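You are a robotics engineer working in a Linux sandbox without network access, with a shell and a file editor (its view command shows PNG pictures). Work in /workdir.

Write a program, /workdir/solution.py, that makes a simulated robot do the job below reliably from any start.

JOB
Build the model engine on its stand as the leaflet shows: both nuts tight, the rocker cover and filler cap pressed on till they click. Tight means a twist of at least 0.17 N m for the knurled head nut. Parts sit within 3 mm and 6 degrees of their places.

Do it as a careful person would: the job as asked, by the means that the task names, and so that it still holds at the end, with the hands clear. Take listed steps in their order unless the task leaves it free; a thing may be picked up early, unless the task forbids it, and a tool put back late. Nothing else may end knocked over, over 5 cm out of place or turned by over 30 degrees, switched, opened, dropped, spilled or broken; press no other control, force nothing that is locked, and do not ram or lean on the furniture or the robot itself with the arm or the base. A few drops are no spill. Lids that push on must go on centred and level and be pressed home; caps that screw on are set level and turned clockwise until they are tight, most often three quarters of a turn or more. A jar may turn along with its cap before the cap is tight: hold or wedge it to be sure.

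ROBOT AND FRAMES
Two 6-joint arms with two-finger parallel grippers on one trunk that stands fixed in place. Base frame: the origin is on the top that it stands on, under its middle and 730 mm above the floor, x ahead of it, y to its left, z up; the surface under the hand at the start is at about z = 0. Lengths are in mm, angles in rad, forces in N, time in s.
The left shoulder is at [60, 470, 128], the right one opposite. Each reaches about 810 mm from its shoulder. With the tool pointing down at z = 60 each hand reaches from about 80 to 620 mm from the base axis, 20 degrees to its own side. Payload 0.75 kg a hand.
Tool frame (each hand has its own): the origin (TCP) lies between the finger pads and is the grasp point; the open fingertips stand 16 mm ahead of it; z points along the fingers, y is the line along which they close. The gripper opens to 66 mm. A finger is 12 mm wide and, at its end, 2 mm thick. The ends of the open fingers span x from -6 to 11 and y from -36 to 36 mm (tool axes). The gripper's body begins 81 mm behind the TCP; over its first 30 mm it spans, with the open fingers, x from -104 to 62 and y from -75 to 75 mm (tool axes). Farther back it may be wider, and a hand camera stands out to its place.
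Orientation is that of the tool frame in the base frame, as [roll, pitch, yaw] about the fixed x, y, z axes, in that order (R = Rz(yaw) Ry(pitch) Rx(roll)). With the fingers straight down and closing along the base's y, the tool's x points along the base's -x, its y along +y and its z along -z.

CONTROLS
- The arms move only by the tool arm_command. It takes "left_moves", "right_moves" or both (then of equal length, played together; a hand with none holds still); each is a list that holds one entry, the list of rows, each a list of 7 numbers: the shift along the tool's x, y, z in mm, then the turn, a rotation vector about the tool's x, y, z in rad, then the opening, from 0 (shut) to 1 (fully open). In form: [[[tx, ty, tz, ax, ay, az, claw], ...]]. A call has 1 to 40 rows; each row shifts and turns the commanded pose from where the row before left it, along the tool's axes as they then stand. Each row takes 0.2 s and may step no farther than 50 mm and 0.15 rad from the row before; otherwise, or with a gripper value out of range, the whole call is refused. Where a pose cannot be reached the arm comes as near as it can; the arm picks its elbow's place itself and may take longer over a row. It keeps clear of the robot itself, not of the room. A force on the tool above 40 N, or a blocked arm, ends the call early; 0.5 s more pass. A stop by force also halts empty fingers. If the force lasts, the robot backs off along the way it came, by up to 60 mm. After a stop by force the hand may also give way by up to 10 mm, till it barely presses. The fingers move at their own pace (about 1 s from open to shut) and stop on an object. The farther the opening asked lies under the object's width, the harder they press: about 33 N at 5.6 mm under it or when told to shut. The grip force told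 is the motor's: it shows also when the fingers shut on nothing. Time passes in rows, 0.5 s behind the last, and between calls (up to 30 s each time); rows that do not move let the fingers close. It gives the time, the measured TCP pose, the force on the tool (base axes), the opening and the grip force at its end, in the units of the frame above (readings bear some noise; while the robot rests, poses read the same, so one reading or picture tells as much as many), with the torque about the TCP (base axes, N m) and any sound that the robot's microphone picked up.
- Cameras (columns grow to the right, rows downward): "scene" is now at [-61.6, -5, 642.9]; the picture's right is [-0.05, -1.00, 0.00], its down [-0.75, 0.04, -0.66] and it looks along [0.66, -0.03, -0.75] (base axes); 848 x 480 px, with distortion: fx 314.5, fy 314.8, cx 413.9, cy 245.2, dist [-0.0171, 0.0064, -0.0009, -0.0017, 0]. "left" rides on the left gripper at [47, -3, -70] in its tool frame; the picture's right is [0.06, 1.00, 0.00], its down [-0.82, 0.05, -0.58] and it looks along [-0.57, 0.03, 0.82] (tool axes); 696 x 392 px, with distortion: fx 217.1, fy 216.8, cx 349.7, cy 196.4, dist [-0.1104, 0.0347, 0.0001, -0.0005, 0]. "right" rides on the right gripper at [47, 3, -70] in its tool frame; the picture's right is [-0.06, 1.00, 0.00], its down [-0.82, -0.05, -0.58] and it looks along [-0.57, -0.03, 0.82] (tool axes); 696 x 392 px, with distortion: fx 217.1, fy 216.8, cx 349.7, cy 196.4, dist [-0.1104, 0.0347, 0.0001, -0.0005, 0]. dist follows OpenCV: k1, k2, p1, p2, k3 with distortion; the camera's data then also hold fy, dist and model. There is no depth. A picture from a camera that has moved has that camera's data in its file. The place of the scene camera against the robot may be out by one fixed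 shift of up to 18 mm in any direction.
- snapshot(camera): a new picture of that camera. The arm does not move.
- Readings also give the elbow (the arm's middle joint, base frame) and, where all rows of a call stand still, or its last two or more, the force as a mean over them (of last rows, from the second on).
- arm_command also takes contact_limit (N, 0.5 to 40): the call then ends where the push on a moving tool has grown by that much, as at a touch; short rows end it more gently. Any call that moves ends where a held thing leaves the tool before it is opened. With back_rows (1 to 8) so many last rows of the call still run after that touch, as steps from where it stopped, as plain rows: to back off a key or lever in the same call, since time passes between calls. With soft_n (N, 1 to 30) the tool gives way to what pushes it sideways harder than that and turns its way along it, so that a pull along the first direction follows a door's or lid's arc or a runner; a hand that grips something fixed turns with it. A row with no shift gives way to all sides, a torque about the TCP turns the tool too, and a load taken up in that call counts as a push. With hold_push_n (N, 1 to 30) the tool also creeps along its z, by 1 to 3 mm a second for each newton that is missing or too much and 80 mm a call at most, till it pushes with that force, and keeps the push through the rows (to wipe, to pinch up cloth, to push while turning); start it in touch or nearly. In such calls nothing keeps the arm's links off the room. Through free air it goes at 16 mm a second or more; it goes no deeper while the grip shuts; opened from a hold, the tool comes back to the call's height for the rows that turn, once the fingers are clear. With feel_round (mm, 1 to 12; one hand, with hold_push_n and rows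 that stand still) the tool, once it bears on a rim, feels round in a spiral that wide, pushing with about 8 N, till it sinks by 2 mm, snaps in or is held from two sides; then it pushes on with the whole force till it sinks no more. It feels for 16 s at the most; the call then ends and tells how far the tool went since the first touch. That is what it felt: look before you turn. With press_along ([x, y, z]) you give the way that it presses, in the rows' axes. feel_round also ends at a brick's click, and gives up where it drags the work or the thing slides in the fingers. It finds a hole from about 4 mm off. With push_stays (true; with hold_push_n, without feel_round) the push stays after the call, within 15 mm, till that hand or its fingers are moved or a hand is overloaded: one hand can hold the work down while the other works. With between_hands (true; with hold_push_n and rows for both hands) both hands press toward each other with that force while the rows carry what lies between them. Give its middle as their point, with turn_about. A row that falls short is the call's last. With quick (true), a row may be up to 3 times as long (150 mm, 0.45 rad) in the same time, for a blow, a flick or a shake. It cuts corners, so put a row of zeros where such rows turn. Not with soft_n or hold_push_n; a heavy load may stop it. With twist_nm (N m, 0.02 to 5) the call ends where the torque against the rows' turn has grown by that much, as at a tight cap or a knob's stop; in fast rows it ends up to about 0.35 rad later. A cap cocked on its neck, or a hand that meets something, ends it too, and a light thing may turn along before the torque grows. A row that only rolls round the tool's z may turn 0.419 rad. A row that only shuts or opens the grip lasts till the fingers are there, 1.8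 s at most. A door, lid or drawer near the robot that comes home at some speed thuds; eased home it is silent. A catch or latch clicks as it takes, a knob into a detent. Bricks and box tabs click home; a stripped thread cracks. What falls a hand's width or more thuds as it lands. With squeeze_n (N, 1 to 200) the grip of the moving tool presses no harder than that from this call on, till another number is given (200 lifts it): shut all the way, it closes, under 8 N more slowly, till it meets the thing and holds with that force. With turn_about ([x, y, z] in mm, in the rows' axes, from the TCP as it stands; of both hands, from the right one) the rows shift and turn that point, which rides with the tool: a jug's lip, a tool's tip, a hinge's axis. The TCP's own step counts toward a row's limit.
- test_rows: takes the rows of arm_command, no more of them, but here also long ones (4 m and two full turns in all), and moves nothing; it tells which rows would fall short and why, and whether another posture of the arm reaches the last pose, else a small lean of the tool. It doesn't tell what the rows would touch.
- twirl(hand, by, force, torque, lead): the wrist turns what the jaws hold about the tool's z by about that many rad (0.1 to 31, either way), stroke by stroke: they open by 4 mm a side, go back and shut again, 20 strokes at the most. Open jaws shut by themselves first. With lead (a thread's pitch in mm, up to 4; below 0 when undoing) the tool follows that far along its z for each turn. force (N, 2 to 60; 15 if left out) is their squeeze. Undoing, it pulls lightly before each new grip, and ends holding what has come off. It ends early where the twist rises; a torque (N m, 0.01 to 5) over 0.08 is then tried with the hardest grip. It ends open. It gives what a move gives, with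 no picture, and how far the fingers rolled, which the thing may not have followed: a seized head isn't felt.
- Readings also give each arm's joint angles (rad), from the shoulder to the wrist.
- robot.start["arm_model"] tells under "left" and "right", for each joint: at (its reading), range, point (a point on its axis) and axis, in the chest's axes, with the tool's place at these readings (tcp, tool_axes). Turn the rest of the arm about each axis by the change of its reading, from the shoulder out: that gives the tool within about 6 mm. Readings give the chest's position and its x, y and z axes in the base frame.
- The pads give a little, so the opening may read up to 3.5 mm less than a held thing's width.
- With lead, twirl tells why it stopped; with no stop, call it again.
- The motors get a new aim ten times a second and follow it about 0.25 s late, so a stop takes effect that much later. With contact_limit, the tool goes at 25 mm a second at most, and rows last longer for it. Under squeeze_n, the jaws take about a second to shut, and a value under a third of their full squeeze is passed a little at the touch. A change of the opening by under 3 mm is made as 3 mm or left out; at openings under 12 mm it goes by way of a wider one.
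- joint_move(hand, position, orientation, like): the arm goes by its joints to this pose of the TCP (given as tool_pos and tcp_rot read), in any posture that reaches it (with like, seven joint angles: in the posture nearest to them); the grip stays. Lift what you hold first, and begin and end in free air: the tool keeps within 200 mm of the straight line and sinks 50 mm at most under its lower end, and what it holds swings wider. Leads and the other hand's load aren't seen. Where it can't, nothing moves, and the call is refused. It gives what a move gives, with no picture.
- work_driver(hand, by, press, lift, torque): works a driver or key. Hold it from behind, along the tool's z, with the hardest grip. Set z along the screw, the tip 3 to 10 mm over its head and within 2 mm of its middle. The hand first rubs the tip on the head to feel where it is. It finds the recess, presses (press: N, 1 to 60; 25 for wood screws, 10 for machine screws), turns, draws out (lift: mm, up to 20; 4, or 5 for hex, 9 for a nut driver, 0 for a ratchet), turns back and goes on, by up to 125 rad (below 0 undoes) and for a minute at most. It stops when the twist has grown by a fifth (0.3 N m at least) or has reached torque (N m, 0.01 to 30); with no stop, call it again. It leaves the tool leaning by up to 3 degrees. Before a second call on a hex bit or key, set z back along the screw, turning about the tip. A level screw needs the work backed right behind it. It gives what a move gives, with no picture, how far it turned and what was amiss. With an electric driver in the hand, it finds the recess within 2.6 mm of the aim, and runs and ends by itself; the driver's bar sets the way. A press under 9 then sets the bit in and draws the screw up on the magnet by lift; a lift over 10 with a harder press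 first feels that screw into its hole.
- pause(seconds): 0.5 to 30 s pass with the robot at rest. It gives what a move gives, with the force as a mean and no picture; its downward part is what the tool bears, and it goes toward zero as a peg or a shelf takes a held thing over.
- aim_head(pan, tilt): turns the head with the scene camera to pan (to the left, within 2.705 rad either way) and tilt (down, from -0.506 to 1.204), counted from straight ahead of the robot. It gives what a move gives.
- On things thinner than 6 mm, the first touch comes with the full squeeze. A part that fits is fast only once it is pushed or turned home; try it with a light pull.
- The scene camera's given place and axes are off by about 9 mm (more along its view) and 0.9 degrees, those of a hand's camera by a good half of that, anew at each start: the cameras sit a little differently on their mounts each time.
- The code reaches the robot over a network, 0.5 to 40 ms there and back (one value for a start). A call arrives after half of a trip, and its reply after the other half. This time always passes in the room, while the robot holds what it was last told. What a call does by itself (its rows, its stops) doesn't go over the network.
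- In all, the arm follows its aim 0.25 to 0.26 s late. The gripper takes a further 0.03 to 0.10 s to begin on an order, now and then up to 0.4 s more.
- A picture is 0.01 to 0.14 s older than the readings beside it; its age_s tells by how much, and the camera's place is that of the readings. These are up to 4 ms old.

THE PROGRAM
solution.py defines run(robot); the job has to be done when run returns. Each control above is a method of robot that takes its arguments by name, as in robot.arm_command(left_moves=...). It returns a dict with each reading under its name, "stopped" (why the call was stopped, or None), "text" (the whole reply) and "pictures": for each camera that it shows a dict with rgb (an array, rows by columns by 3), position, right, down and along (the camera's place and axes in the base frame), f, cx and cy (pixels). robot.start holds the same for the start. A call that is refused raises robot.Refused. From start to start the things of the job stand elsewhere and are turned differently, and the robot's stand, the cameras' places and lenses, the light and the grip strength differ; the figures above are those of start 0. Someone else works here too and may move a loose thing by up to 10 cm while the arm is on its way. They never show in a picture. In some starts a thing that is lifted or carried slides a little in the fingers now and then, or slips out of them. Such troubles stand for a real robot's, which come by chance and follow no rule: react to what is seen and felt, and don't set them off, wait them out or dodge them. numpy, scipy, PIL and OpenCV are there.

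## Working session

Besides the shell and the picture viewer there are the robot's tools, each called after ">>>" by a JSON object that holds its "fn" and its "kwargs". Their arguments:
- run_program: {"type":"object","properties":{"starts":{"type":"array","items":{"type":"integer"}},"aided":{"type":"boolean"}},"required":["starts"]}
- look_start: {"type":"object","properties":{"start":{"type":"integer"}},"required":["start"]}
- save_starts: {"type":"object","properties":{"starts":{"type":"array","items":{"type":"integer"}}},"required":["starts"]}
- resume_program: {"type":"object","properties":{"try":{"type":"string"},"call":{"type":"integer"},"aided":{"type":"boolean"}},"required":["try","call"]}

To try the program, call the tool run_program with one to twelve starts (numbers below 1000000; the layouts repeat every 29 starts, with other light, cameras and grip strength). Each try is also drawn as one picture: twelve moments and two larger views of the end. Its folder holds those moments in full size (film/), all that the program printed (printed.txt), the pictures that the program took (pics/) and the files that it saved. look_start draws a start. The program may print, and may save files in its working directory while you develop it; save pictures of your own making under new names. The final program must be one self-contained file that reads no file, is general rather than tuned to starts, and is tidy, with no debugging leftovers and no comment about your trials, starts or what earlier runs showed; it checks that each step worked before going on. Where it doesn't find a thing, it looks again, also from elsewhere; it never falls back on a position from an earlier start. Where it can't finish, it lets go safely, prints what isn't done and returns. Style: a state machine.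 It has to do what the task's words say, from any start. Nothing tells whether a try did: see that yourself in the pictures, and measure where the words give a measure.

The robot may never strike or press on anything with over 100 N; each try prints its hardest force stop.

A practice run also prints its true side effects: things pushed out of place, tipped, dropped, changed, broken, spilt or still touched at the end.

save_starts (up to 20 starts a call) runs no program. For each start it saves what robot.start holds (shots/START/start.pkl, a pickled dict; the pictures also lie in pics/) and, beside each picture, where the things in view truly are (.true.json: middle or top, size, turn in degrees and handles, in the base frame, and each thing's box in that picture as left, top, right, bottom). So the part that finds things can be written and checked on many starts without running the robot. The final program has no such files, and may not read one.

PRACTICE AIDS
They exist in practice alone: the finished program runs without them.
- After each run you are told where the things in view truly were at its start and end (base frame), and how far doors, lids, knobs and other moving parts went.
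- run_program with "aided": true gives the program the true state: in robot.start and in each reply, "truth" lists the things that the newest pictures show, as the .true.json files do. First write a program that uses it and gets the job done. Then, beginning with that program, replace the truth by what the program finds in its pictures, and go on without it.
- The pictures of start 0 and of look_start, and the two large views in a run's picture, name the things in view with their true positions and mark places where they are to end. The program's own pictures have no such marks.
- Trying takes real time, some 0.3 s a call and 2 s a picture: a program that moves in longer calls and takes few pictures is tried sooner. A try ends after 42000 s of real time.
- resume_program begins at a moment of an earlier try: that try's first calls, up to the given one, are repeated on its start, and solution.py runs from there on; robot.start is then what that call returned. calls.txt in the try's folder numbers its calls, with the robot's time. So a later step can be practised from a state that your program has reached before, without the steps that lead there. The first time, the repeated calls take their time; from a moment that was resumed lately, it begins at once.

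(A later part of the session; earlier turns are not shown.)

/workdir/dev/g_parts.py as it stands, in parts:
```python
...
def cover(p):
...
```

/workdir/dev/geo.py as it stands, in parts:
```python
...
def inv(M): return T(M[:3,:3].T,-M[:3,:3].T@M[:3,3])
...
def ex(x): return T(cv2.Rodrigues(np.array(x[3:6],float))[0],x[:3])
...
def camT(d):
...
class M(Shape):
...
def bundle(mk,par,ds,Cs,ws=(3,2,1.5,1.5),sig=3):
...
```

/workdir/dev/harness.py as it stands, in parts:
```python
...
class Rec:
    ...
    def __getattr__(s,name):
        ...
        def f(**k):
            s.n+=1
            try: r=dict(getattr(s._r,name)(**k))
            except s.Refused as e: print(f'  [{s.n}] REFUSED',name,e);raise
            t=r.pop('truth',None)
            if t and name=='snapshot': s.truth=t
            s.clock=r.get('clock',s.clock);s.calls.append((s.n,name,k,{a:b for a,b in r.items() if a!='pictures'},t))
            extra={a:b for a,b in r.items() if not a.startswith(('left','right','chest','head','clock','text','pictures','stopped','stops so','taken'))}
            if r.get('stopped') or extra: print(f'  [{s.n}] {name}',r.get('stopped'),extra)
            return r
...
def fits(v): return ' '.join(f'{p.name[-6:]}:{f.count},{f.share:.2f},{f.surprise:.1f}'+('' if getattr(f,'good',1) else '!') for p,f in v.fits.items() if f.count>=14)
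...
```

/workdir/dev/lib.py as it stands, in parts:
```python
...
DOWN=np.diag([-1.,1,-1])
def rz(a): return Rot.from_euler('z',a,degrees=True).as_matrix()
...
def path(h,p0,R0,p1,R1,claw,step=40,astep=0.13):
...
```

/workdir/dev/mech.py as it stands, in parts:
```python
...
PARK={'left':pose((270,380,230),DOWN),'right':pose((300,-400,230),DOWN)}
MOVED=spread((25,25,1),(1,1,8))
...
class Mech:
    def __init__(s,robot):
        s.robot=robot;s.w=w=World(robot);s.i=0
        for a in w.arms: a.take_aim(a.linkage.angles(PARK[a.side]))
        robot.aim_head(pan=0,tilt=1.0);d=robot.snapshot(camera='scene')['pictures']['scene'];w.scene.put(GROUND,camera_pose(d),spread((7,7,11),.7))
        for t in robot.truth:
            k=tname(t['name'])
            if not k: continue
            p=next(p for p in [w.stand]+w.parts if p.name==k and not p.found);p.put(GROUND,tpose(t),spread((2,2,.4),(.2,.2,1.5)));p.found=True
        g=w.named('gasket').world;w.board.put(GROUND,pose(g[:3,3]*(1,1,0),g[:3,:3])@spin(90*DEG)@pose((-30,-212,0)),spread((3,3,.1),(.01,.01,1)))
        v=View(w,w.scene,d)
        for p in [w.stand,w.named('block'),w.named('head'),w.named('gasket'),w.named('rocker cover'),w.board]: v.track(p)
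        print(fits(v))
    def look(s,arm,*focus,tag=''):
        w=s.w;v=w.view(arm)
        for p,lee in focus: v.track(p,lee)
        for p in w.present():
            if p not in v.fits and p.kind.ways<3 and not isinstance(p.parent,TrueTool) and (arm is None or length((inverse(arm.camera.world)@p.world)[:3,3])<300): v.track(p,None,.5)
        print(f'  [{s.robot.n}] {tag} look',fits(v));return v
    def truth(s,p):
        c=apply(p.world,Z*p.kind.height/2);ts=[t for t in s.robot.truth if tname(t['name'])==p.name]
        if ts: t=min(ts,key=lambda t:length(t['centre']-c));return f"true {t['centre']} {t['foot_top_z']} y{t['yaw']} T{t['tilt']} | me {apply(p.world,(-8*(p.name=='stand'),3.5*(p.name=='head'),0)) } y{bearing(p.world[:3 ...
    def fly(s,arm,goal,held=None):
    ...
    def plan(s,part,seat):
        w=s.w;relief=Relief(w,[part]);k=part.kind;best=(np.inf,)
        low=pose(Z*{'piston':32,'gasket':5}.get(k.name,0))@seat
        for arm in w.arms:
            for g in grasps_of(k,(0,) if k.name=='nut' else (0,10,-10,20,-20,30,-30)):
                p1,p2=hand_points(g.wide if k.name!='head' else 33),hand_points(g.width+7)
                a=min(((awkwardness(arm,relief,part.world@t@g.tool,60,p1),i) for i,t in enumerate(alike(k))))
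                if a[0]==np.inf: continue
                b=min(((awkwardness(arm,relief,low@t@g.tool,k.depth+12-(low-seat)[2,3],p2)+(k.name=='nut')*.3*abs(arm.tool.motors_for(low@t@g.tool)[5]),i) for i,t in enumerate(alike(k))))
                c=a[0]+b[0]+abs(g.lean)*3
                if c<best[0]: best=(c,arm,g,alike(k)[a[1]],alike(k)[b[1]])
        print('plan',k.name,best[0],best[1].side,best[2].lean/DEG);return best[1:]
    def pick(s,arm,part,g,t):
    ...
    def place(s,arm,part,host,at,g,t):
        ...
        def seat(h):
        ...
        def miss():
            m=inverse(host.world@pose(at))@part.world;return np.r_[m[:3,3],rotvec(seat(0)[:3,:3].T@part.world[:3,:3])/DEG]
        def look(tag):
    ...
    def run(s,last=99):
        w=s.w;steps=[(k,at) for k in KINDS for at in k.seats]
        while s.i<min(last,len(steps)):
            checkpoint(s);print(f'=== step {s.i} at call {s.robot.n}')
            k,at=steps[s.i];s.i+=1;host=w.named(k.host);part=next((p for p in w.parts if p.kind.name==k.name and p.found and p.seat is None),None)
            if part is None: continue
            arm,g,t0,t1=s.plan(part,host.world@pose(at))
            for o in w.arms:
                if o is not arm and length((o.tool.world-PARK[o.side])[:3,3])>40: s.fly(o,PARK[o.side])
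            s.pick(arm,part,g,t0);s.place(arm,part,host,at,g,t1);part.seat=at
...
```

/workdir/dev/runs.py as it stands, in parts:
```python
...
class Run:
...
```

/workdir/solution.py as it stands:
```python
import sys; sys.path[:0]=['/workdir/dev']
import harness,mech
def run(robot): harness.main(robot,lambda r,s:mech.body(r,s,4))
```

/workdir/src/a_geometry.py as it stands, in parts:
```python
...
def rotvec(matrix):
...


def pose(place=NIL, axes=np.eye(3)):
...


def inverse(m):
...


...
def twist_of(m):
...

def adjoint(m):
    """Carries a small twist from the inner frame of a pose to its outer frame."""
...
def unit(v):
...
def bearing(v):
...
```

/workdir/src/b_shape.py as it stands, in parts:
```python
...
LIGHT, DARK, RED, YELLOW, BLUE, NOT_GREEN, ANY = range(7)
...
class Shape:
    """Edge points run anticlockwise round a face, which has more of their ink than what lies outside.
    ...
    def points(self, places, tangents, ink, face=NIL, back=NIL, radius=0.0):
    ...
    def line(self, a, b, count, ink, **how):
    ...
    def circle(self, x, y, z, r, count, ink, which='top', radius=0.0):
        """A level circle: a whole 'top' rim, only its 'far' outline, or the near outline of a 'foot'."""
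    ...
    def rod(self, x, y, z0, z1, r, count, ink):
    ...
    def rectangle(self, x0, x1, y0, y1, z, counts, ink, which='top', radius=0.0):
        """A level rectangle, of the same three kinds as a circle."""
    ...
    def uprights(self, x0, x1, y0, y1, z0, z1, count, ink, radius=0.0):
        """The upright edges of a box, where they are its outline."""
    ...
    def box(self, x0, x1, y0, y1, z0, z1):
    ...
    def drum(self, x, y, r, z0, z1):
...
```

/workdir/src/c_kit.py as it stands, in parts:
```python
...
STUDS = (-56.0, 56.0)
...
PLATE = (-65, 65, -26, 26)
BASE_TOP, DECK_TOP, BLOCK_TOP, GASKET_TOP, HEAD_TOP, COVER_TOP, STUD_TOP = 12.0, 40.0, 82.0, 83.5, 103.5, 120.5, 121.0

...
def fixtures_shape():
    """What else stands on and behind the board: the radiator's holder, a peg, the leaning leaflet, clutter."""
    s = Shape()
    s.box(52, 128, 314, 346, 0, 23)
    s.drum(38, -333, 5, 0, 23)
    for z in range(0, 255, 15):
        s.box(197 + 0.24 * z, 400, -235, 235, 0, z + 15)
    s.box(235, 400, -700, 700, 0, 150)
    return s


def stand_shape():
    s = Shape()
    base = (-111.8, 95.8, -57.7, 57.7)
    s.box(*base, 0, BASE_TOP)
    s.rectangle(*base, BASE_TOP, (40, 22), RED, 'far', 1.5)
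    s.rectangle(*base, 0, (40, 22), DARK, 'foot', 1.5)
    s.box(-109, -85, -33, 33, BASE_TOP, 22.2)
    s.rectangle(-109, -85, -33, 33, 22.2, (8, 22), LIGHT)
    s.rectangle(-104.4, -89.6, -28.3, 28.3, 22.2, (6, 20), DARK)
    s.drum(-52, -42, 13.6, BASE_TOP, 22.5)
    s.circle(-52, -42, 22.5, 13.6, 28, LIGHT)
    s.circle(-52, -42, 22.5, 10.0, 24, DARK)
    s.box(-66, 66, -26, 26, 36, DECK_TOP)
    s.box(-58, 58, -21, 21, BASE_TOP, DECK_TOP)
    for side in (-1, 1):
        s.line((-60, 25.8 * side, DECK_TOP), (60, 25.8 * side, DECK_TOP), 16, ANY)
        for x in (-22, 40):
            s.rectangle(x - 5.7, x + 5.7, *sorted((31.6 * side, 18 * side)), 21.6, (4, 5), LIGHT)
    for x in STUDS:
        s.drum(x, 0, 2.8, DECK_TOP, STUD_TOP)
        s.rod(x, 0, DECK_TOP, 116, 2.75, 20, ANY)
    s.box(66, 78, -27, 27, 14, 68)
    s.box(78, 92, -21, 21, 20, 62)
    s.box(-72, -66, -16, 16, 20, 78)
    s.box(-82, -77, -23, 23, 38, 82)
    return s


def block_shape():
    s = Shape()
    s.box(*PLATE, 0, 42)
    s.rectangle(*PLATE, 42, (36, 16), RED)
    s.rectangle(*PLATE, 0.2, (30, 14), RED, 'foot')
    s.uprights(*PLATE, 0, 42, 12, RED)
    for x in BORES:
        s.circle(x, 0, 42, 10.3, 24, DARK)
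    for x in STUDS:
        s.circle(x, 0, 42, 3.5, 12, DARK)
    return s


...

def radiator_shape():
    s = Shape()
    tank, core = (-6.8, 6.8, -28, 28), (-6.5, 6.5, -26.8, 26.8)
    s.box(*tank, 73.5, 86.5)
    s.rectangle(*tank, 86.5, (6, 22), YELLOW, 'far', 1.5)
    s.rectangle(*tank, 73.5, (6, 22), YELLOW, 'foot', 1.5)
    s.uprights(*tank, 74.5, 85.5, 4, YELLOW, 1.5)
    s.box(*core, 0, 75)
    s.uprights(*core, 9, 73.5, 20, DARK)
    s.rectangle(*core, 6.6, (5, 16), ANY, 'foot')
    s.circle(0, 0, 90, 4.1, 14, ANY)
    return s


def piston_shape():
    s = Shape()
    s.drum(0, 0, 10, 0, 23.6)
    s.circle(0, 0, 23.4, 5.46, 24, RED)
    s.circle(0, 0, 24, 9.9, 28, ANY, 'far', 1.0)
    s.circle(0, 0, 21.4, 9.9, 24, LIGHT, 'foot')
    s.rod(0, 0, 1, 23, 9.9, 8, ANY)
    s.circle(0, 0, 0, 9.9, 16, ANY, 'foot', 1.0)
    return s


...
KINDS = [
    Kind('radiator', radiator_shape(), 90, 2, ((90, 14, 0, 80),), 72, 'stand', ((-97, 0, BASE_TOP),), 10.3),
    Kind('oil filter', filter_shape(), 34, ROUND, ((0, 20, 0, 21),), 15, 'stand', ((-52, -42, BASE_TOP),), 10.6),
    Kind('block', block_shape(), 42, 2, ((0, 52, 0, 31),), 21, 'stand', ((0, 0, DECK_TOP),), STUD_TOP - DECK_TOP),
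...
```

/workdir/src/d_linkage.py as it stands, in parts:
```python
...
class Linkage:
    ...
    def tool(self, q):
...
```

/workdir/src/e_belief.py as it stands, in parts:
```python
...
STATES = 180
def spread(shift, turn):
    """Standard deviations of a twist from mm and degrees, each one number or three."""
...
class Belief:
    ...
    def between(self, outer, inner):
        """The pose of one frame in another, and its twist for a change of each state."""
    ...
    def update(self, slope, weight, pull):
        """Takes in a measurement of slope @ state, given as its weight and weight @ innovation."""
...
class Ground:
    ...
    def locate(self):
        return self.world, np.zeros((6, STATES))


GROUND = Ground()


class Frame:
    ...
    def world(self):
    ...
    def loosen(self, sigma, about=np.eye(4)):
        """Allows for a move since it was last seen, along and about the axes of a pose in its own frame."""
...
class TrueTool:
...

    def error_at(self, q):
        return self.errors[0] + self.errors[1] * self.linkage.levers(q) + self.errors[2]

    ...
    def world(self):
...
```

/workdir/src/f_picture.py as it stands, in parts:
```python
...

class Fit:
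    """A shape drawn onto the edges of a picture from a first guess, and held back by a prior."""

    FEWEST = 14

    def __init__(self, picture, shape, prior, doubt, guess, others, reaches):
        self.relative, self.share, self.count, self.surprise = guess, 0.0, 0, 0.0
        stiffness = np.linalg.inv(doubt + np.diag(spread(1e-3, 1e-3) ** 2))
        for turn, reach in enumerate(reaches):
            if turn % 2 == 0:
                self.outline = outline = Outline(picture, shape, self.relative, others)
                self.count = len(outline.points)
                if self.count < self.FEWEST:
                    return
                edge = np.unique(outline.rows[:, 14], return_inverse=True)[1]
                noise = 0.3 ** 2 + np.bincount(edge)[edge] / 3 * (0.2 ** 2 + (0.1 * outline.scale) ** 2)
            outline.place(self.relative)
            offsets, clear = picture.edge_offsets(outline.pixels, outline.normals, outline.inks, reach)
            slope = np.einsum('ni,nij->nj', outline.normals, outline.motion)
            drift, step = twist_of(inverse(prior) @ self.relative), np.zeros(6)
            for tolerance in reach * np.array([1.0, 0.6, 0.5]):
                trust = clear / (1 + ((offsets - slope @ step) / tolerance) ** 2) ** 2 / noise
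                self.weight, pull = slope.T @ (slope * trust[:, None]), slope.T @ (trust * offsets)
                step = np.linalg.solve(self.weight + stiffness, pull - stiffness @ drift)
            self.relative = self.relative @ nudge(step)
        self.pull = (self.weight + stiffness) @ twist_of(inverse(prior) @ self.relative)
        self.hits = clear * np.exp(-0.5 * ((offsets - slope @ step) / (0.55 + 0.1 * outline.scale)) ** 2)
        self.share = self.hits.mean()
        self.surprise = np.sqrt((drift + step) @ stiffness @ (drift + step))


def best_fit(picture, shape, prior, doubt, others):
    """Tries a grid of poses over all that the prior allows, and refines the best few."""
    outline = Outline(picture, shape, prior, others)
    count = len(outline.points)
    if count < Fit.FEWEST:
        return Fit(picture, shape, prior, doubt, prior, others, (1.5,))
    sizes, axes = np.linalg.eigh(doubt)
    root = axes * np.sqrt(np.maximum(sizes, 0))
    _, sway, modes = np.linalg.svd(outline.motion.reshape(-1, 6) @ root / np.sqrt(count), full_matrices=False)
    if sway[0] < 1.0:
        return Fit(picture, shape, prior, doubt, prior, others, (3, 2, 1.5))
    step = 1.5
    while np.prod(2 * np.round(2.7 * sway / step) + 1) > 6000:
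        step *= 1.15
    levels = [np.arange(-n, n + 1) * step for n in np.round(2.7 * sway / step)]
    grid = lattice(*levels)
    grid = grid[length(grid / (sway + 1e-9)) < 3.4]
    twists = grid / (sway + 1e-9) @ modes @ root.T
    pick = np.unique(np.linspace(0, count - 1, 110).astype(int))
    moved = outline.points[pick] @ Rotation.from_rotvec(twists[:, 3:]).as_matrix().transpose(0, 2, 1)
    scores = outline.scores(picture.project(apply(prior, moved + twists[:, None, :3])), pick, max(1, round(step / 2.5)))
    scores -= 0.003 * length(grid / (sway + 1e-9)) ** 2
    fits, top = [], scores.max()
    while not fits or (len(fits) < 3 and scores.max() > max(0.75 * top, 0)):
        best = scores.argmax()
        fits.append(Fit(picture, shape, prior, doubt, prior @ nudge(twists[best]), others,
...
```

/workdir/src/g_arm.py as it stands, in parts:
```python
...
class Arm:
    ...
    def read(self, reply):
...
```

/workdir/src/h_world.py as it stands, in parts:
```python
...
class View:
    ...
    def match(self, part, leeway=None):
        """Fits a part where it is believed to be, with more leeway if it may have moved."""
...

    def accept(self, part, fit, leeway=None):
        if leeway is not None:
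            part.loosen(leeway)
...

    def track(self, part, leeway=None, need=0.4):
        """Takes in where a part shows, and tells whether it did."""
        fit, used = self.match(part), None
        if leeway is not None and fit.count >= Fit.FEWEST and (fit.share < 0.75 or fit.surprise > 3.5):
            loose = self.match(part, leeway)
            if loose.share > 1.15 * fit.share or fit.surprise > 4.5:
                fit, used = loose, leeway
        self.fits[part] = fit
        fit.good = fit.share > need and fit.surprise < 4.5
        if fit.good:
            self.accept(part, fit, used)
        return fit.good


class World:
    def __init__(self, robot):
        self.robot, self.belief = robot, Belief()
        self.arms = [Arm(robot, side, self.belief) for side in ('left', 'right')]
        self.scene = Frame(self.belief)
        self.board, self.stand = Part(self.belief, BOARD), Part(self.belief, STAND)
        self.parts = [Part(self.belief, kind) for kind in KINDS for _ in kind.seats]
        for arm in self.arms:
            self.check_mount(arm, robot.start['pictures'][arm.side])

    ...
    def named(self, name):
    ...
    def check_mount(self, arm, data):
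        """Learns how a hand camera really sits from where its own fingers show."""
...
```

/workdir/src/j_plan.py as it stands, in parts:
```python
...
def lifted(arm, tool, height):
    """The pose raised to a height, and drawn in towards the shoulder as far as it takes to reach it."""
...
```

View /workdir/pics/a.png

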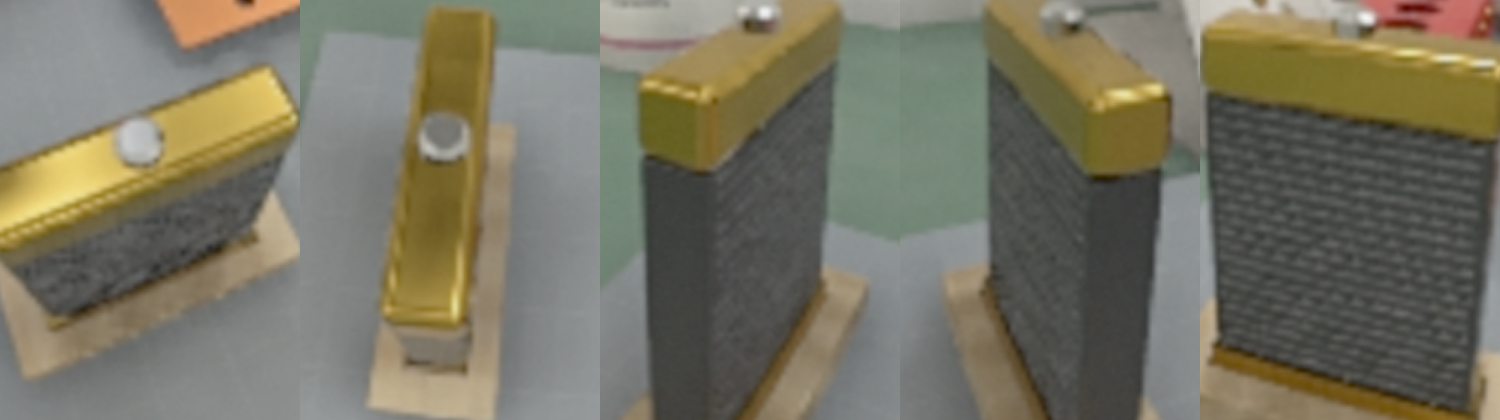

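```bash
cd /workdir/dev && export OMP_NUM_THREADS=1 && cat > /tmp/t.py <<'E'
import sys;sys.path.insert(0,'/workdir/dev')
from geo import *
from types import SimpleNamespace as NS
def radiator(p):
    p=NS(**p);m=M();a=(-p.w,p.w,-28,28);m.box(*a,p.t,p.h);m.rectangle(*a,p.h,(6,24),YELLOW,'far',2);m.rectangle(*a,p.t,(6,24),YELLOW,'foot',2);m.uprights(*a,p.t+1,p.h-1,4,YELLOW,2)
    a=(-p.cw,p.cw,-p.cl,p.cl);m.box(*a,p.b,p.t);m.uprights(*a,12,p.t,20,ANY);m.rectangle(*a,p.b,(6,24),BLUE,'foot')
    return m
L=[e for e in pickle.load(open('../runs/006_start21/log.pkl','rb')) if e['tag']=='radiator'];ds=[e['pic'] for e in L];S=T(rz(-90),(452,283,9))
par=dict(w=7,h=86.5,t=73.5,cw=6,cl=26.8,b=8);m=radiator(par)
Cs=[track(m,d,inv(S)@camT(d)@ex(np.r_[.8,-5,-.3,-.005,-.015,.017]),ws=(6,5,4,3,2,2),prior=(2,.01))[0] for d in ds]
par,Cs=bundle(radiator,par,ds,Cs,ws=(3,2,2,1.5),sig=2)
E
python3 /tmp/t.py; cd ../src; python3 - <<'E'
s=open('f_picture.py').read()
s=s.replace('''        self.relative, self.share, self.count, self.surprise = guess, 0.0, 0, 0.0
        stiffness = np.linalg.inv(doubt + np.diag(spread(1e-3, 1e-3) ** 2))
''','''        self.relative, self.share, self.count, self.surprise = guess, 0.0, 0, 0.0
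        stiffness = np.linalg.inv(widened(doubt))
''').replace('''        self.pull = (self.weight + stiffness) @ twist_of(inverse(prior) @ self.relative)
''','''        self.shift = twist_of(inverse(prior) @ self.relative)
        self.pull = (self.weight + stiffness) @ self.shift
''').replace('''        self.surprise = np.sqrt((drift + step) @ stiffness @ (drift + step))
''','''        self.allow_for_flaws()
        change = np.linalg.solve(np.eye(6) + self.weight @ doubt, self.pull)
        self.surprise = np.sqrt(max(change @ doubt @ change, 0))

    def allow_for_flaws(self):
        """No shape is exact, so its pose is trusted only so far, and less where few of its edges agree."""
        middle = self.outline.points.mean(0)
        size = np.sqrt(((self.outline.points - middle) ** 2).sum(1).mean())
        slip = (0.05 + 0.1 / self.outline.scale.mean()) / max(self.share, 0.1)
        view = inverse(self.relative)[:3, 3] - middle
        root = adjoint(pose(middle)) @ np.c_[np.diag([1, 1, 1] + [2 / size] * 3), np.r_[0.7 * view / size, NIL]] * slip
        damping = np.linalg.inv(np.eye(6) + self.weight @ root @ root.T)
        self.weight, self.pull = damping @ self.weight, damping @ self.pull
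''').replace('''class Fit:''','''def widened(doubt):
    return 1.5 * doubt + np.diag(spread(0.6, 0.4) ** 2)


class Fit:''').replace("np.linalg.eigh(doubt)","np.linalg.eigh(widened(doubt))").replace("if sway[0] < 1.0:","if sway[0] < 1.3:")
open('f_picture.py','w').write(s)
s=open('h_world.py').read()
a=s.index("    def accept");b=s.index("class World")
s=s[:a]+'''    def track(self, part, leeway=None, need=0.4):
        """Takes in where a part shows, and tells whether it did."""
        fit, moved = self.match(part), False
        if leeway is not None and fit.count >= Fit.FEWEST and (fit.share < 0.7 or fit.surprise > 4):
            loose = self.match(part, leeway)
            if loose.share > (1.0 if fit.surprise > 4.5 else 1.15) * fit.share:
                fit, moved = loose, True
        self.fits[part] = fit
        fit.good = bool(fit.share > need + 0.1 * (fit.surprise > 4.5))
        if not fit.good:
            return False
        belief = self.world.belief
        if moved:
            part.loosen(leeway)
        if fit.surprise > 4.5:
            belief.cover[part.slots, part.slots] += np.outer(fit.shift, fit.shift) / 4
            self.camera.loosen(spread(0.05, 0.03))
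            self.camera.parent.relax()
        belief.update(belief.between(self.camera, part)[1], fit.weight, fit.pull)
        return True


'''+s[b:]
open('h_world.py','w').write(s)
s=open('e_belief.py').read()
s=s.replace('''        return self.world, np.zeros((6, STATES))
''','''        return self.world, np.zeros((6, STATES))

    def relax(self):
        pass
''').replace('''    def error_at(self, q):''','''    def relax(self):
        """Lets the errors be learnt afresh to some degree."""
        self.belief.cover[self.slots, self.slots] += np.diag(np.r_[0.1 * self.OFFSET, 0.1 * self.SAG, self.PLAY] ** 2)

    def error_at(self, q):''')
open('e_belief.py','w').write(s)
s=open('c_kit.py').read()
a=s.index("def radiator_shape");b=s.index("def piston_shape")
s=s[:a]+'''def radiator_shape():
    s = Shape()
    tank, core = (-7, 7, -28, 28), (-6.3, 6.3, -26.9, 26.9)
    s.box(*tank, 73.5, 86.5)
    s.drum(0, 0, 4, 85, 90)
    s.rectangle(*tank, 86.5, (6, 22), YELLOW, 'far', 2)
    s.rectangle(*tank, 73.5, (6, 22), YELLOW, 'foot', 2)
    s.uprights(*tank, 74.5, 85.5, 4, YELLOW, 2)
    s.box(*core, 0, 75)
    s.uprights(*core, 9, 73.5, 16, ANY)
    s.rectangle(*core, 8, (4, 16), BLUE, 'foot')
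    s.box(*tank, 1, 7)
    s.rectangle(*tank, 0, (4, 16), YELLOW, 'foot', 2)
    return s


'''+s[b:]
s=s.replace("((90, 14, 0, 80),), 72","((0, 56, 0, 79),), 74").replace("s.box(52, 128, 314, 346, 0, 23)","s.box(52, 128, 314, 346, 0, 18)")
s=s.replace("for z in range(0, 255, 15)","for z in range(0, 240, 15)")
open('c_kit.py','w').write(s)
s=open('../dev/harness.py').read()
s=s.replace("            s.n+=1\n","            s.n+=1;t0=time.time()\n").replace("if a!='pictures'},t))","if a!='pictures'},t,time.time()-t0))")
open('../dev/harness.py','w').write(s)
s=open('../dev/mech.py').read()
s=s.replace('''        print(fits(v))
''','''        print(fits(v))
        for a,near in zip(w.arms,('block','head')):
            for p,yaw,lean,h in((w.named(near),-70,0,150),(w.named(near),60,0,130),(w.stand,100,25,190),(w.stand,0,20,190),(w.stand,-100,25,190)):
                d=(p.world[:3,3]-a.linkage.shoulder)*(1,1,0);R=rot(bearing(d)*Z)@rot(-lean*DEG*Y)@rot(yaw*DEG*Z)@DOWN
                T=lifted(a,pose(p.world[:3,3]*(1,1,0)+h*Z-unit(d)*h*np.tan(lean*DEG)*.7,R),0)
                s.fly(a,T);v=s.look(a,(p,MOVED),tag='cal')
                if not yaw: w.check_mount(a,robot.snapshot(camera=a.side)['pictures'][a.side])
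            print(a.tool.errors[:2]/DEG,a.camera.local[:3,3]);s.fly(a,PARK[a.side])
''').replace("print('plan',k.name,best[0],best[1].side","print('plan',k.name,best[0]);print(best[1].side")
s=s.replace("m=inverse(host.world@pose(at))@part.world;return np.r_[m[:3,3],rotvec(seat(0)[:3,:3].T@part.world[:3,:3])/DEG]","m=inverse(host.world@pose(at))@part.world;return np.r_[m[:3,3],host.world[:3,:3].T@rotvec(part.world[:3,:3]@seat(0)[:3,:3].T)/DEG]")
open('../dev/mech.py','w').write(s)
E
```

```text
w=6.58 h=85.38(±1.1) t=71.97(±1.1) cw=6.13 cl=27.16 b=10.66(±1.1)
res [0.2  0.29 0.18 0.22 0.19 0.13 0.18]
```

>>> {"fn": "run_program", "kwargs": {"starts": [0], "aided": true}}

```text
start 0: the program ran to its end; ended at 93 s after 60 calls; force stops 0; side effects: none; picture: runs/011_start0/film.png
truly, at the start (base frame, mm): engine display stand middle [251.0, -35.0, 70.0], turned 23.0 degrees; model engine block middle [455.0, 153.0, 30.0], turned -90.0 degrees; model piston middle [228.0, 156.0, 21.0], turned -90.0 degrees; model piston middle [249.0, 97.0, 21.0], turned 94.0 degrees; model piston middle [537.0, 340.0, 12.0], turned -63.0 degrees; model piston middle [295.0, 154.0, 21.0], turned 113.0 degrees; model head gasket middle [370.0, 153.0, 19.0], turned -90.0 degrees; model cylinder head middle [439.0, -264.0, 28.0], turned -90.0 degrees; model air cleaner middle [488.0, -399.0, 18.0], turned -121.0 degrees; model exhaust stack middle [334.0, -250.0, 39.0], turned -57.0 degrees; model radiator core middle [430.0, 271.0, 54.0], turned -90.0 degrees; model oil filter middle [199.0, 209.0, 26.0], turned 88.0 degrees; knurled head nut middle [214.0, -359.0, 16.0], turned 41.0 degrees; knurled head nut middle [317.0, -192.0, 16.0], turned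 -154.0 degrees; model rocker cover middle [300.0, -396.0, 21.0], turned 31.0 degrees; model filler cap middle [253.0, -299.0, 16.0], turned 89.0 degrees
truly, at the end (base frame, mm): engine display stand middle [251.0, -35.0, 70.0], turned 23.0 degrees; model engine block middle [455.0, 153.0, 30.0], turned -90.0 degrees; model piston middle [228.0, 156.0, 21.0], turned -90.0 degrees; model piston middle [249.0, 97.0, 21.0], turned 94.0 degrees; model piston middle [537.0, 340.0, 12.0], turned -63.0 degrees; model piston middle [295.0, 154.0, 21.0], turned 113.0 degrees; model head gasket middle [370.0, 153.0, 19.0], turned -90.0 degrees; model cylinder head middle [439.0, -264.0, 28.0], turned -90.0 degrees; model air cleaner middle [488.0, -399.0, 18.0], turned -121.0 degrees; model exhaust stack middle [334.0, -250.0, 39.0], turned -57.0 degrees; model radiator core middle [169.0, -70.0, 70.0], turned 23.0 degrees; model oil filter middle [199.0, 209.0, 26.0], turned 88.0 degrees; knurled head nut middle [214.0, -359.0, 16.0], turned 41.0 degrees; knurled head nut middle [317.0, -192.0, 16.0], turned -154.0 degrees; model rocker cover middle [300.0, -396.0, 21.0], turned 31.0 degrees; model filler cap middle [253.0, -299.0, 16.0], turned 89.0 degrees
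CRASH
```

```bash
cd /workdir && cat $(ls -d runs/* | tail -1)/log.txt | cut -c1-190
```

```text
stand:395,0.84,2.8 block:292,0.90,1.8 head:301,0.87,0.4 gasket:224,0.89,0.5  cover:120,0.89,0.6 board:259,0.98,1.2
  [6] cal look block:224,0.90,0.6 gasket:194,0.70,1.7
  [8] cal look block:266,0.83,1.4 diator:76,0.67,3.1 gasket:105,0.88,0.9
  [10] cal look stand:243,0.61,3.3
  [12] cal look stand:299,0.72,1.8 gasket:18,0.80,0.3
  [15] cal look stand:290,0.64,0.8
[[ 0.2  0.7  0.1  0.3  0.1  2.2]
 [ 0.  -0.5  0.3  0.   0.1  0. ]] [ 46.7   1.1 -68.6]
  [18] cal look head:287,0.79,1.4  cover:120,0.91,1.8
  [20] cal look head:276,0.81,1.4
  [22] cal look stand:288,0.76,2.8
  [24] cal look stand:324,0.78,2.7
  [27] cal look stand:393,0.75,1.2
[[ 0.2 -0.3  0.9  1.3 -2.6 -1.8]
 [ 0.  -0.2  0.1  0.  -0.7  0. ]] [ 50.   7. -69.]
=== step 0 at call 28
plan radiator 1.2957586196356115
left 0.0
  [30] over look diator:128,0.64,4.4 block:262,0.77,3.6 gasket:212,0.71,1.9
  [32] near look diator:128,0.61,4.0 block:248,0.78,1.2 gasket:207,0.72,2.0
   miss [  0.1  -1.5 -23.7  -0.1   0.3  -0.1]
  [34] at look diator:128,0.56,2.7 block:238,0.80,2.1 gasket:195,0.75,1.3
   miss [-1.5  0.1 -3.5 -0.   0.   0.4]
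   miss [-1.  -0.   0.3 -0.  -0.2  0. ] [ 0.7 -0.9  2.6]
   miss [ 0.6 -0.5  1.5  0.  -0.1 -0.1] [ 2.1 -0.8  1.1]
   width 54.7 33.3 64.2
  [38] shut look diator:106,0.57,1.6 block:225,0.81,1.1 gasket:161,0.74,0.8
   inhand [-1.3  0.  -2.8 -0.2 -0.9 -0. ] 54.7 [-0.7  0.5  1.6] true [430.0, 271.0, 54.0] [9.0, 100.0] y-90.0 T1 | me [430.  271.4   8.5] y-89.7 T0.4
  [40] lifted look diator:106,0.63,1.2 block:190,0.82,0.5 gasket:147,0.73,0.3
   inhand [-1.4  0.  -2.4 -0.4 -0.   0. ] 54.7 [-0.8 -0.2 -2.9] true [429.0, 273.0, 88.0] [43.0, 133.0] y-90.0 T0 | me [429.3 273.7  42. ] y-90.0 T0.6
  [42] hover look diator:108,0.58,3.9 stand:219,0.57,1.1
   inhand [-1.2 -0.  -1.3 -0.2  0.5  0. ] 54.7 [-1.2  7.3 -2. ] true [169.0, -69.0, 107.0] [62.0, 152.0] y23.0 T0 | me [169.7 -69.2  60.6] y23.6 T0.7
  [44] 9 look diator:108,0.57,2.3 stand:236,0.56,0.6
   miss [ 1.1 -1.5 18.6 -0.3  0.2  0. ]
  [46] 3 look diator:108,0.61,1.7 stand:248,0.57,0.5
   miss [ 0.1 -0.2 12.8 -0.2 -0.1  0.1] true [169.0, -71.0, 83.0] [38.0, 128.0] y23.0 T1 | me [170.7 -71.3  35.5] y23.7 T0.0
   [47] down to 5.3 [-0.3 -0.7  8.4 -0.3 -0.1  0. ] [ 3.1 -9.5  2.3]
   [48] down to 3.3 [-0.1 -0.6  8.3 -0.4 -0.1  0. ] [ 1.8 -8.   3.6]
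  [49] entered look diator:104,0.58,1.2 stand:253,0.58,0.6
true [169.0, -71.0, 79.0] [33.0, 124.0] y23.0 T1 | me [171.3 -71.1  30.6] y23.5 T0.6
  [50] arm_command stopped in row 3 (left hand): it sank and bears again, or is held from two sides; the commanded pose is now the measured one {'the left tool went since the first touch': [
   feel [ 0.3 -0.2 -1.  -2.3 -0.3  0. ] [ 0.8 -1.7  3.7]
  [51] felt look diator:76,0.67,0.9 stand:258,0.57,2.1
true [168.0, -69.0, 69.0] [23.0, 115.0] y23.0 T2 | me [171.5 -71.2  21.4] y23.5 T2.0
   [53] down to -1.5 [ 0.7 -0.9  0.5 -2.3 -0.4  0. ] [  1.6 -11.1   1.7]
  [54] down look diator:76,0.68,0.6 stand:257,0.54,0.6
   inhand [-1.3 -0.   0.4  0.2 -0.4  0.1] 54.7 [  1.6 -11.1   1.7] true [168.0, -69.0, 71.0] [25.0, 117.0] y23.0 T2 | me [171.5 -71.   22.8] y23.5 T2.2
   press 8 [ 0.4  0.3 -1.4 -2.2 -0.4  0.1] [0.9 0.1 0.5]
  [57] pressed look diator:77,0.67,0.5 stand:257,0.56,0.5
   inhand [-1.3 -0.   0.5  0.2 -0.4  0.1] 54.7 [ 0.1 -3.7 -0.8] true [168.0, -69.0, 72.0] [26.0, 118.0] y23.0 T2 | me [171.3 -70.6  23.6] y23.6 T2.1
  [60] done look stand:323,0.58,0.5 diator:94,0.76,2.6
   DONE radiator [-0.1  0.4 -6.7  0.1  1.6  0.2] true [169.0, -70.0, 70.0] [25.0, 115.0] y23.0 T0 | me [170.2 -70.7  15.9] y23.7 T1.8 
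   stand true [251.0, -35.0, 70.0] [9.0, 130.0] y23.0 T0 | me [252.  -35.5  10.4] y23.5 T0.2 92.5
=== step 1 at call 60
plan oil filter inf
Traceback (most recent call last):
  File "/workdir/dev/harness.py", line 38, in main
    try: body(r,pickle.load(open(f'/workdir/runs/{resume[0]}/ck/{resume[1]}.pkl','rb')) if resume else None)
         ~~~~^^^^^^^^^^^^^^^^^^^^^^^^^^^^^^^^^^^^^^^^^^^^^^^^^^^^^^^^^^^^^^^^^^^^^^^^^^^^^^^^^^^^^^^^^^^^^^^
  File "solution.py", line 3, in <lambda>
    def run(robot): harness.main(robot,lambda r,s:mech.body(r,s,4))
                                                  ~~~~~~~~~^^^^^^^
  File "/workdir/dev/mech.py", line 137, in body
    (s or Mech(robot)).run(last)
    ~~~~~~~~~~~~~~~~~~~~~~^^^^^^
  File "/workdir/dev/mech.py", line 129, in run
    arm,g,t0,t1=s.plan(part,host.world@pose(at))
                ~~~~~~^^^^^^^^^^^^^^^^^^^^^^^^^^
  File "/workdir/dev/mech.py", line 56, in plan
    print('plan',k.name,best[0]);print(best[1].side,best[2].lean/DEG);return best[1:]
                                       ~~~~^^^
IndexError: tuple index out of range
END 60 92.5 141 8
```

```bash
cd /workdir/src; python3 - <<'E'
s=open('c_kit.py').read()
a=s.index("def stand_shape");b=s.index("def block_shape")
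s=s[:a]+'''def stand_shape():
    s = Shape()
    base = (-111.8, 95.8, -57.7, 57.7)
    s.box(*base, 4, BASE_TOP)
    s.rectangle(*base, BASE_TOP, (40, 22), RED, 'far', 1.5)
    s.rectangle(*base, 4, (40, 22), DARK, 'foot', 1.5)
    s.box(-109, -85, -33, 33, BASE_TOP, 26.2)
    s.rectangle(-109, -85, -33, 33, 26.2, (8, 22), LIGHT)
    s.rectangle(-104.4, -89.6, -28.3, 28.3, 26.2, (6, 20), DARK)
    s.drum(-52, -42, 13.6, BASE_TOP, 26.4)
    s.circle(-52, -42, 26.4, 13.6, 28, LIGHT)
    s.circle(-52, -42, 26.4, 10.0, 24, DARK)
    s.box(-66, 66, -26, 26, 40, DECK_TOP)
    s.box(-58, 58, -21, 21, BASE_TOP, DECK_TOP)
    for side in (-1, 1):
        s.line((-60, 25.8 * side, DECK_TOP), (60, 25.8 * side, DECK_TOP), 16, ANY)
        for x in (-22, 40):
            s.rectangle(x - 5.7, x + 5.7, *sorted((31.6 * side, 18 * side)), 25.6, (4, 5), LIGHT)
    for x in STUDS:
        s.drum(x, 0, 2.8, DECK_TOP, STUD_TOP)
        s.rod(x, 0, DECK_TOP, 120, 2.75, 20, ANY)
    s.box(66, 78, -27, 27, 18, 72)
    s.box(78, 92, -21, 21, 24, 66)
    s.box(-72, -66, -16, 16, 24, 82)
    s.box(-82, -77, -23, 23, 42, 86)
    return s


'''+s[b:]
s=s.replace("12.0, 40.0, 82.0, 83.5, 103.5, 120.5, 121.0","16.0, 44.0, 86.0, 87.5, 107.5, 124.5, 121.0")
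s=s.replace("tank, core = (-7, 7, -28, 28), (-6.3, 6.3, -26.9, 26.9)","tank, core = (-6.7, 6.7, -28, 28), (-6.1, 6.1, -27.1, 27.1)").replace("s.uprights(*core, 9, 73.5","s.uprights(*core, 13, 73.5").replace("s.rectangle(*core, 8,","s.rectangle(*core, 12,").replace("s.box(*tank, 1, 7)","s.box(*tank, 1, 11)").replace("314, 346, 0, 18","314, 346, 0, 21")
s=s.replace("((0, 20, 0, 21),), 15,","((0, 20, 0, 25),), 20,")
open('c_kit.py','w').write(s)
s=open('../dev/mech.py').read()
s=s.replace("print('plan',k.name,best[0]);print(best[1].side,best[2].lean/DEG);return best[1:]","print('plan',k.name,best[0],*((best[1].side,best[2].lean/DEG) if best[1:] else ()));return best[1:] or [None]*4")
s=s.replace("            for o in w.arms:\n","            if arm is None: continue\n            for o in w.arms:\n")
open('../dev/mech.py','w').write(s)
E
cd ..; sed -i 's/body(r,s,4)/body(r,s,99)/' solution.py; python3 - <<'E'
import sys;sys.path.insert(0,'dev')
from runs import *
R=Run('011');c0=0
for c in R.calls[27:]:
    c1=c[3].get('clock',c0);print(f'{c[0]}{c[1][0]}:{c1-c0:.1f}/{c[5]:.1f}',end=' ');c0=c1
E
```

```text
28a:54.0/2.4 29a:3.7/2.9 30s:0.0/0.5 31a:1.8/1.5 32s:0.0/0.8 33a:1.6/1.3 34s:0.0/0.5 35a:0.9/0.7 36a:0.7/0.6 37a:1.5/4.3 38s:0.0/0.6 39a:2.0/4.8 40s:0.0/0.8 41a:5.9/7.1 42s:0.0/0.7 43a:1.6/1.5 44s:0.0/0.8 45a:1.4/1.5 46s:0.0/0.7 47a:1.7/3.5 48a:1.3/4.6 49s:0.0/0.9 50a:6.8/23.8 51s:0.0/0.9 52j:0.9/3.0 53a:1.1/3.8 54s:0.0/0.8 55a:1.7/5.6 56a:0.7/2.4 57s:0.0/0.7 58a:1.2/2.8 59a:2.0/3.0 60s:0.0/0.7 
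```

>>> {"fn": "run_program", "kwargs": {"starts": [0,13], "aided": true}}

```text
start 0: the program ran to its end; ended at 413 s after 379 calls; force stops 0; side effects: none; picture: runs/012_start0/film.png
truly, at the start (base frame, mm): engine display stand middle [251.0, -35.0, 70.0], turned 23.0 degrees; model engine block middle [455.0, 153.0, 30.0], turned -90.0 degrees; model piston middle [228.0, 156.0, 21.0], turned -90.0 degrees; model piston middle [249.0, 97.0, 21.0], turned 94.0 degrees; model piston middle [537.0, 340.0, 12.0], turned -63.0 degrees; model piston middle [295.0, 154.0, 21.0], turned 113.0 degrees; model head gasket middle [370.0, 153.0, 19.0], turned -90.0 degrees; model cylinder head middle [439.0, -264.0, 28.0], turned -90.0 degrees; model air cleaner middle [488.0, -399.0, 18.0], turned -121.0 degrees; model exhaust stack middle [334.0, -250.0, 39.0], turned -57.0 degrees; model radiator core middle [430.0, 271.0, 54.0], turned -90.0 degrees; model oil filter middle [199.0, 209.0, 26.0], turned 88.0 degrees; knurled head nut middle [214.0, -359.0, 16.0], turned 41.0 degrees; knurled head nut middle [317.0, -192.0, 16.0], turned -154.0 degrees; model rocker cover middle [300.0, -396.0, 21.0], turned 31.0 degrees; model filler cap middle [253.0, -299.0, 16.0], turned 89.0 degrees
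truly, at the end (base frame, mm):

start 13: the program ran to its end; ended at 442 s after 396 calls; force stops 0; side effects: none; picture: runs/012_start13/film.png
truly, at the start (base frame, mm): engine display stand middle [207.0, -33.0, 68.0], turned -168.0 degrees; model engine block middle [472.0, 165.0, 30.0], turned -91.0 degrees; model piston middle [222.0, 209.0, 21.0], turned 7.0 degrees; model piston middle [378.0, 1.0, 21.0], turned 76.0 degrees; model piston middle [238.0, 84.0, 21.0], turned 61.0 degrees; model piston middle [216.0, 271.0, 21.0], turned 18.0 degrees; model head gasket middle [387.0, 167.0, 19.0], turned -91.0 degrees; model cylinder head middle [446.0, -251.0, 28.0], turned -91.0 degrees; model air cleaner middle [499.0, -370.0, 18.0], turned -10.0 degrees; model exhaust stack middle [298.0, -344.0, 39.0], turned -35.0 degrees; model radiator core middle [450.0, 284.0, 54.0], turned -91.0 degrees; model oil filter middle [370.0, 70.0, 26.0], turned 15.0 degrees; knurled head nut middle [426.0, -406.0, 16.0], turned 161.0 degrees; knurled head nut middle [258.0, -389.0, 16.0], turned -164.0 degrees; model rocker cover middle [346.0, -224.0, 21.0], turned -91.0 degrees; model filler cap middle [292.0, -170.0, 16.0], turned 129.0 degrees
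truly, at the end (base frame, mm): engine display stand middle [207.0, -33.0, 68.0], turned -168.0 degrees; model engine block middle [200.0, -35.0, 72.0], turned 12.0 degrees; model piston middle [212.0, -32.0, 74.0], turned 57.0 degrees; model piston middle [236.0, -27.0, 84.0], turned -138.0 degrees; model piston middle [238.0, 84.0, 21.0], turned 61.0 degrees; model piston middle [216.0, 271.0, 21.0], turned 18.0 degrees; model head gasket middle [199.0, -35.0, 94.0], turned 12.0 degrees; model cylinder head middle [199.0, -38.0, 114.0], turned -167.0 degrees; model air cleaner middle [208.0, -77.0, 132.0], turned -61.0 degrees; model exhaust stack middle [162.0, -3.0, 140.0], turned 13.0 degrees; model radiator core middle [294.0, -14.0, 70.0], turned 12.0 degrees; model oil filter middle [241.0, 17.0, 41.0], turned -17.0 degrees; knurled head nut middle [426.0, -406.0, 16.0], turned 161.0 degrees; knurled head nut middle [258.0, -389.0, 16.0], turned -164.0 degrees; model rocker cover middle [198.0, -34.0, 127.0], turned -167.0 degrees; model filler cap middle [198.0, -34.0, 139.0], turned 147.0 degrees
```

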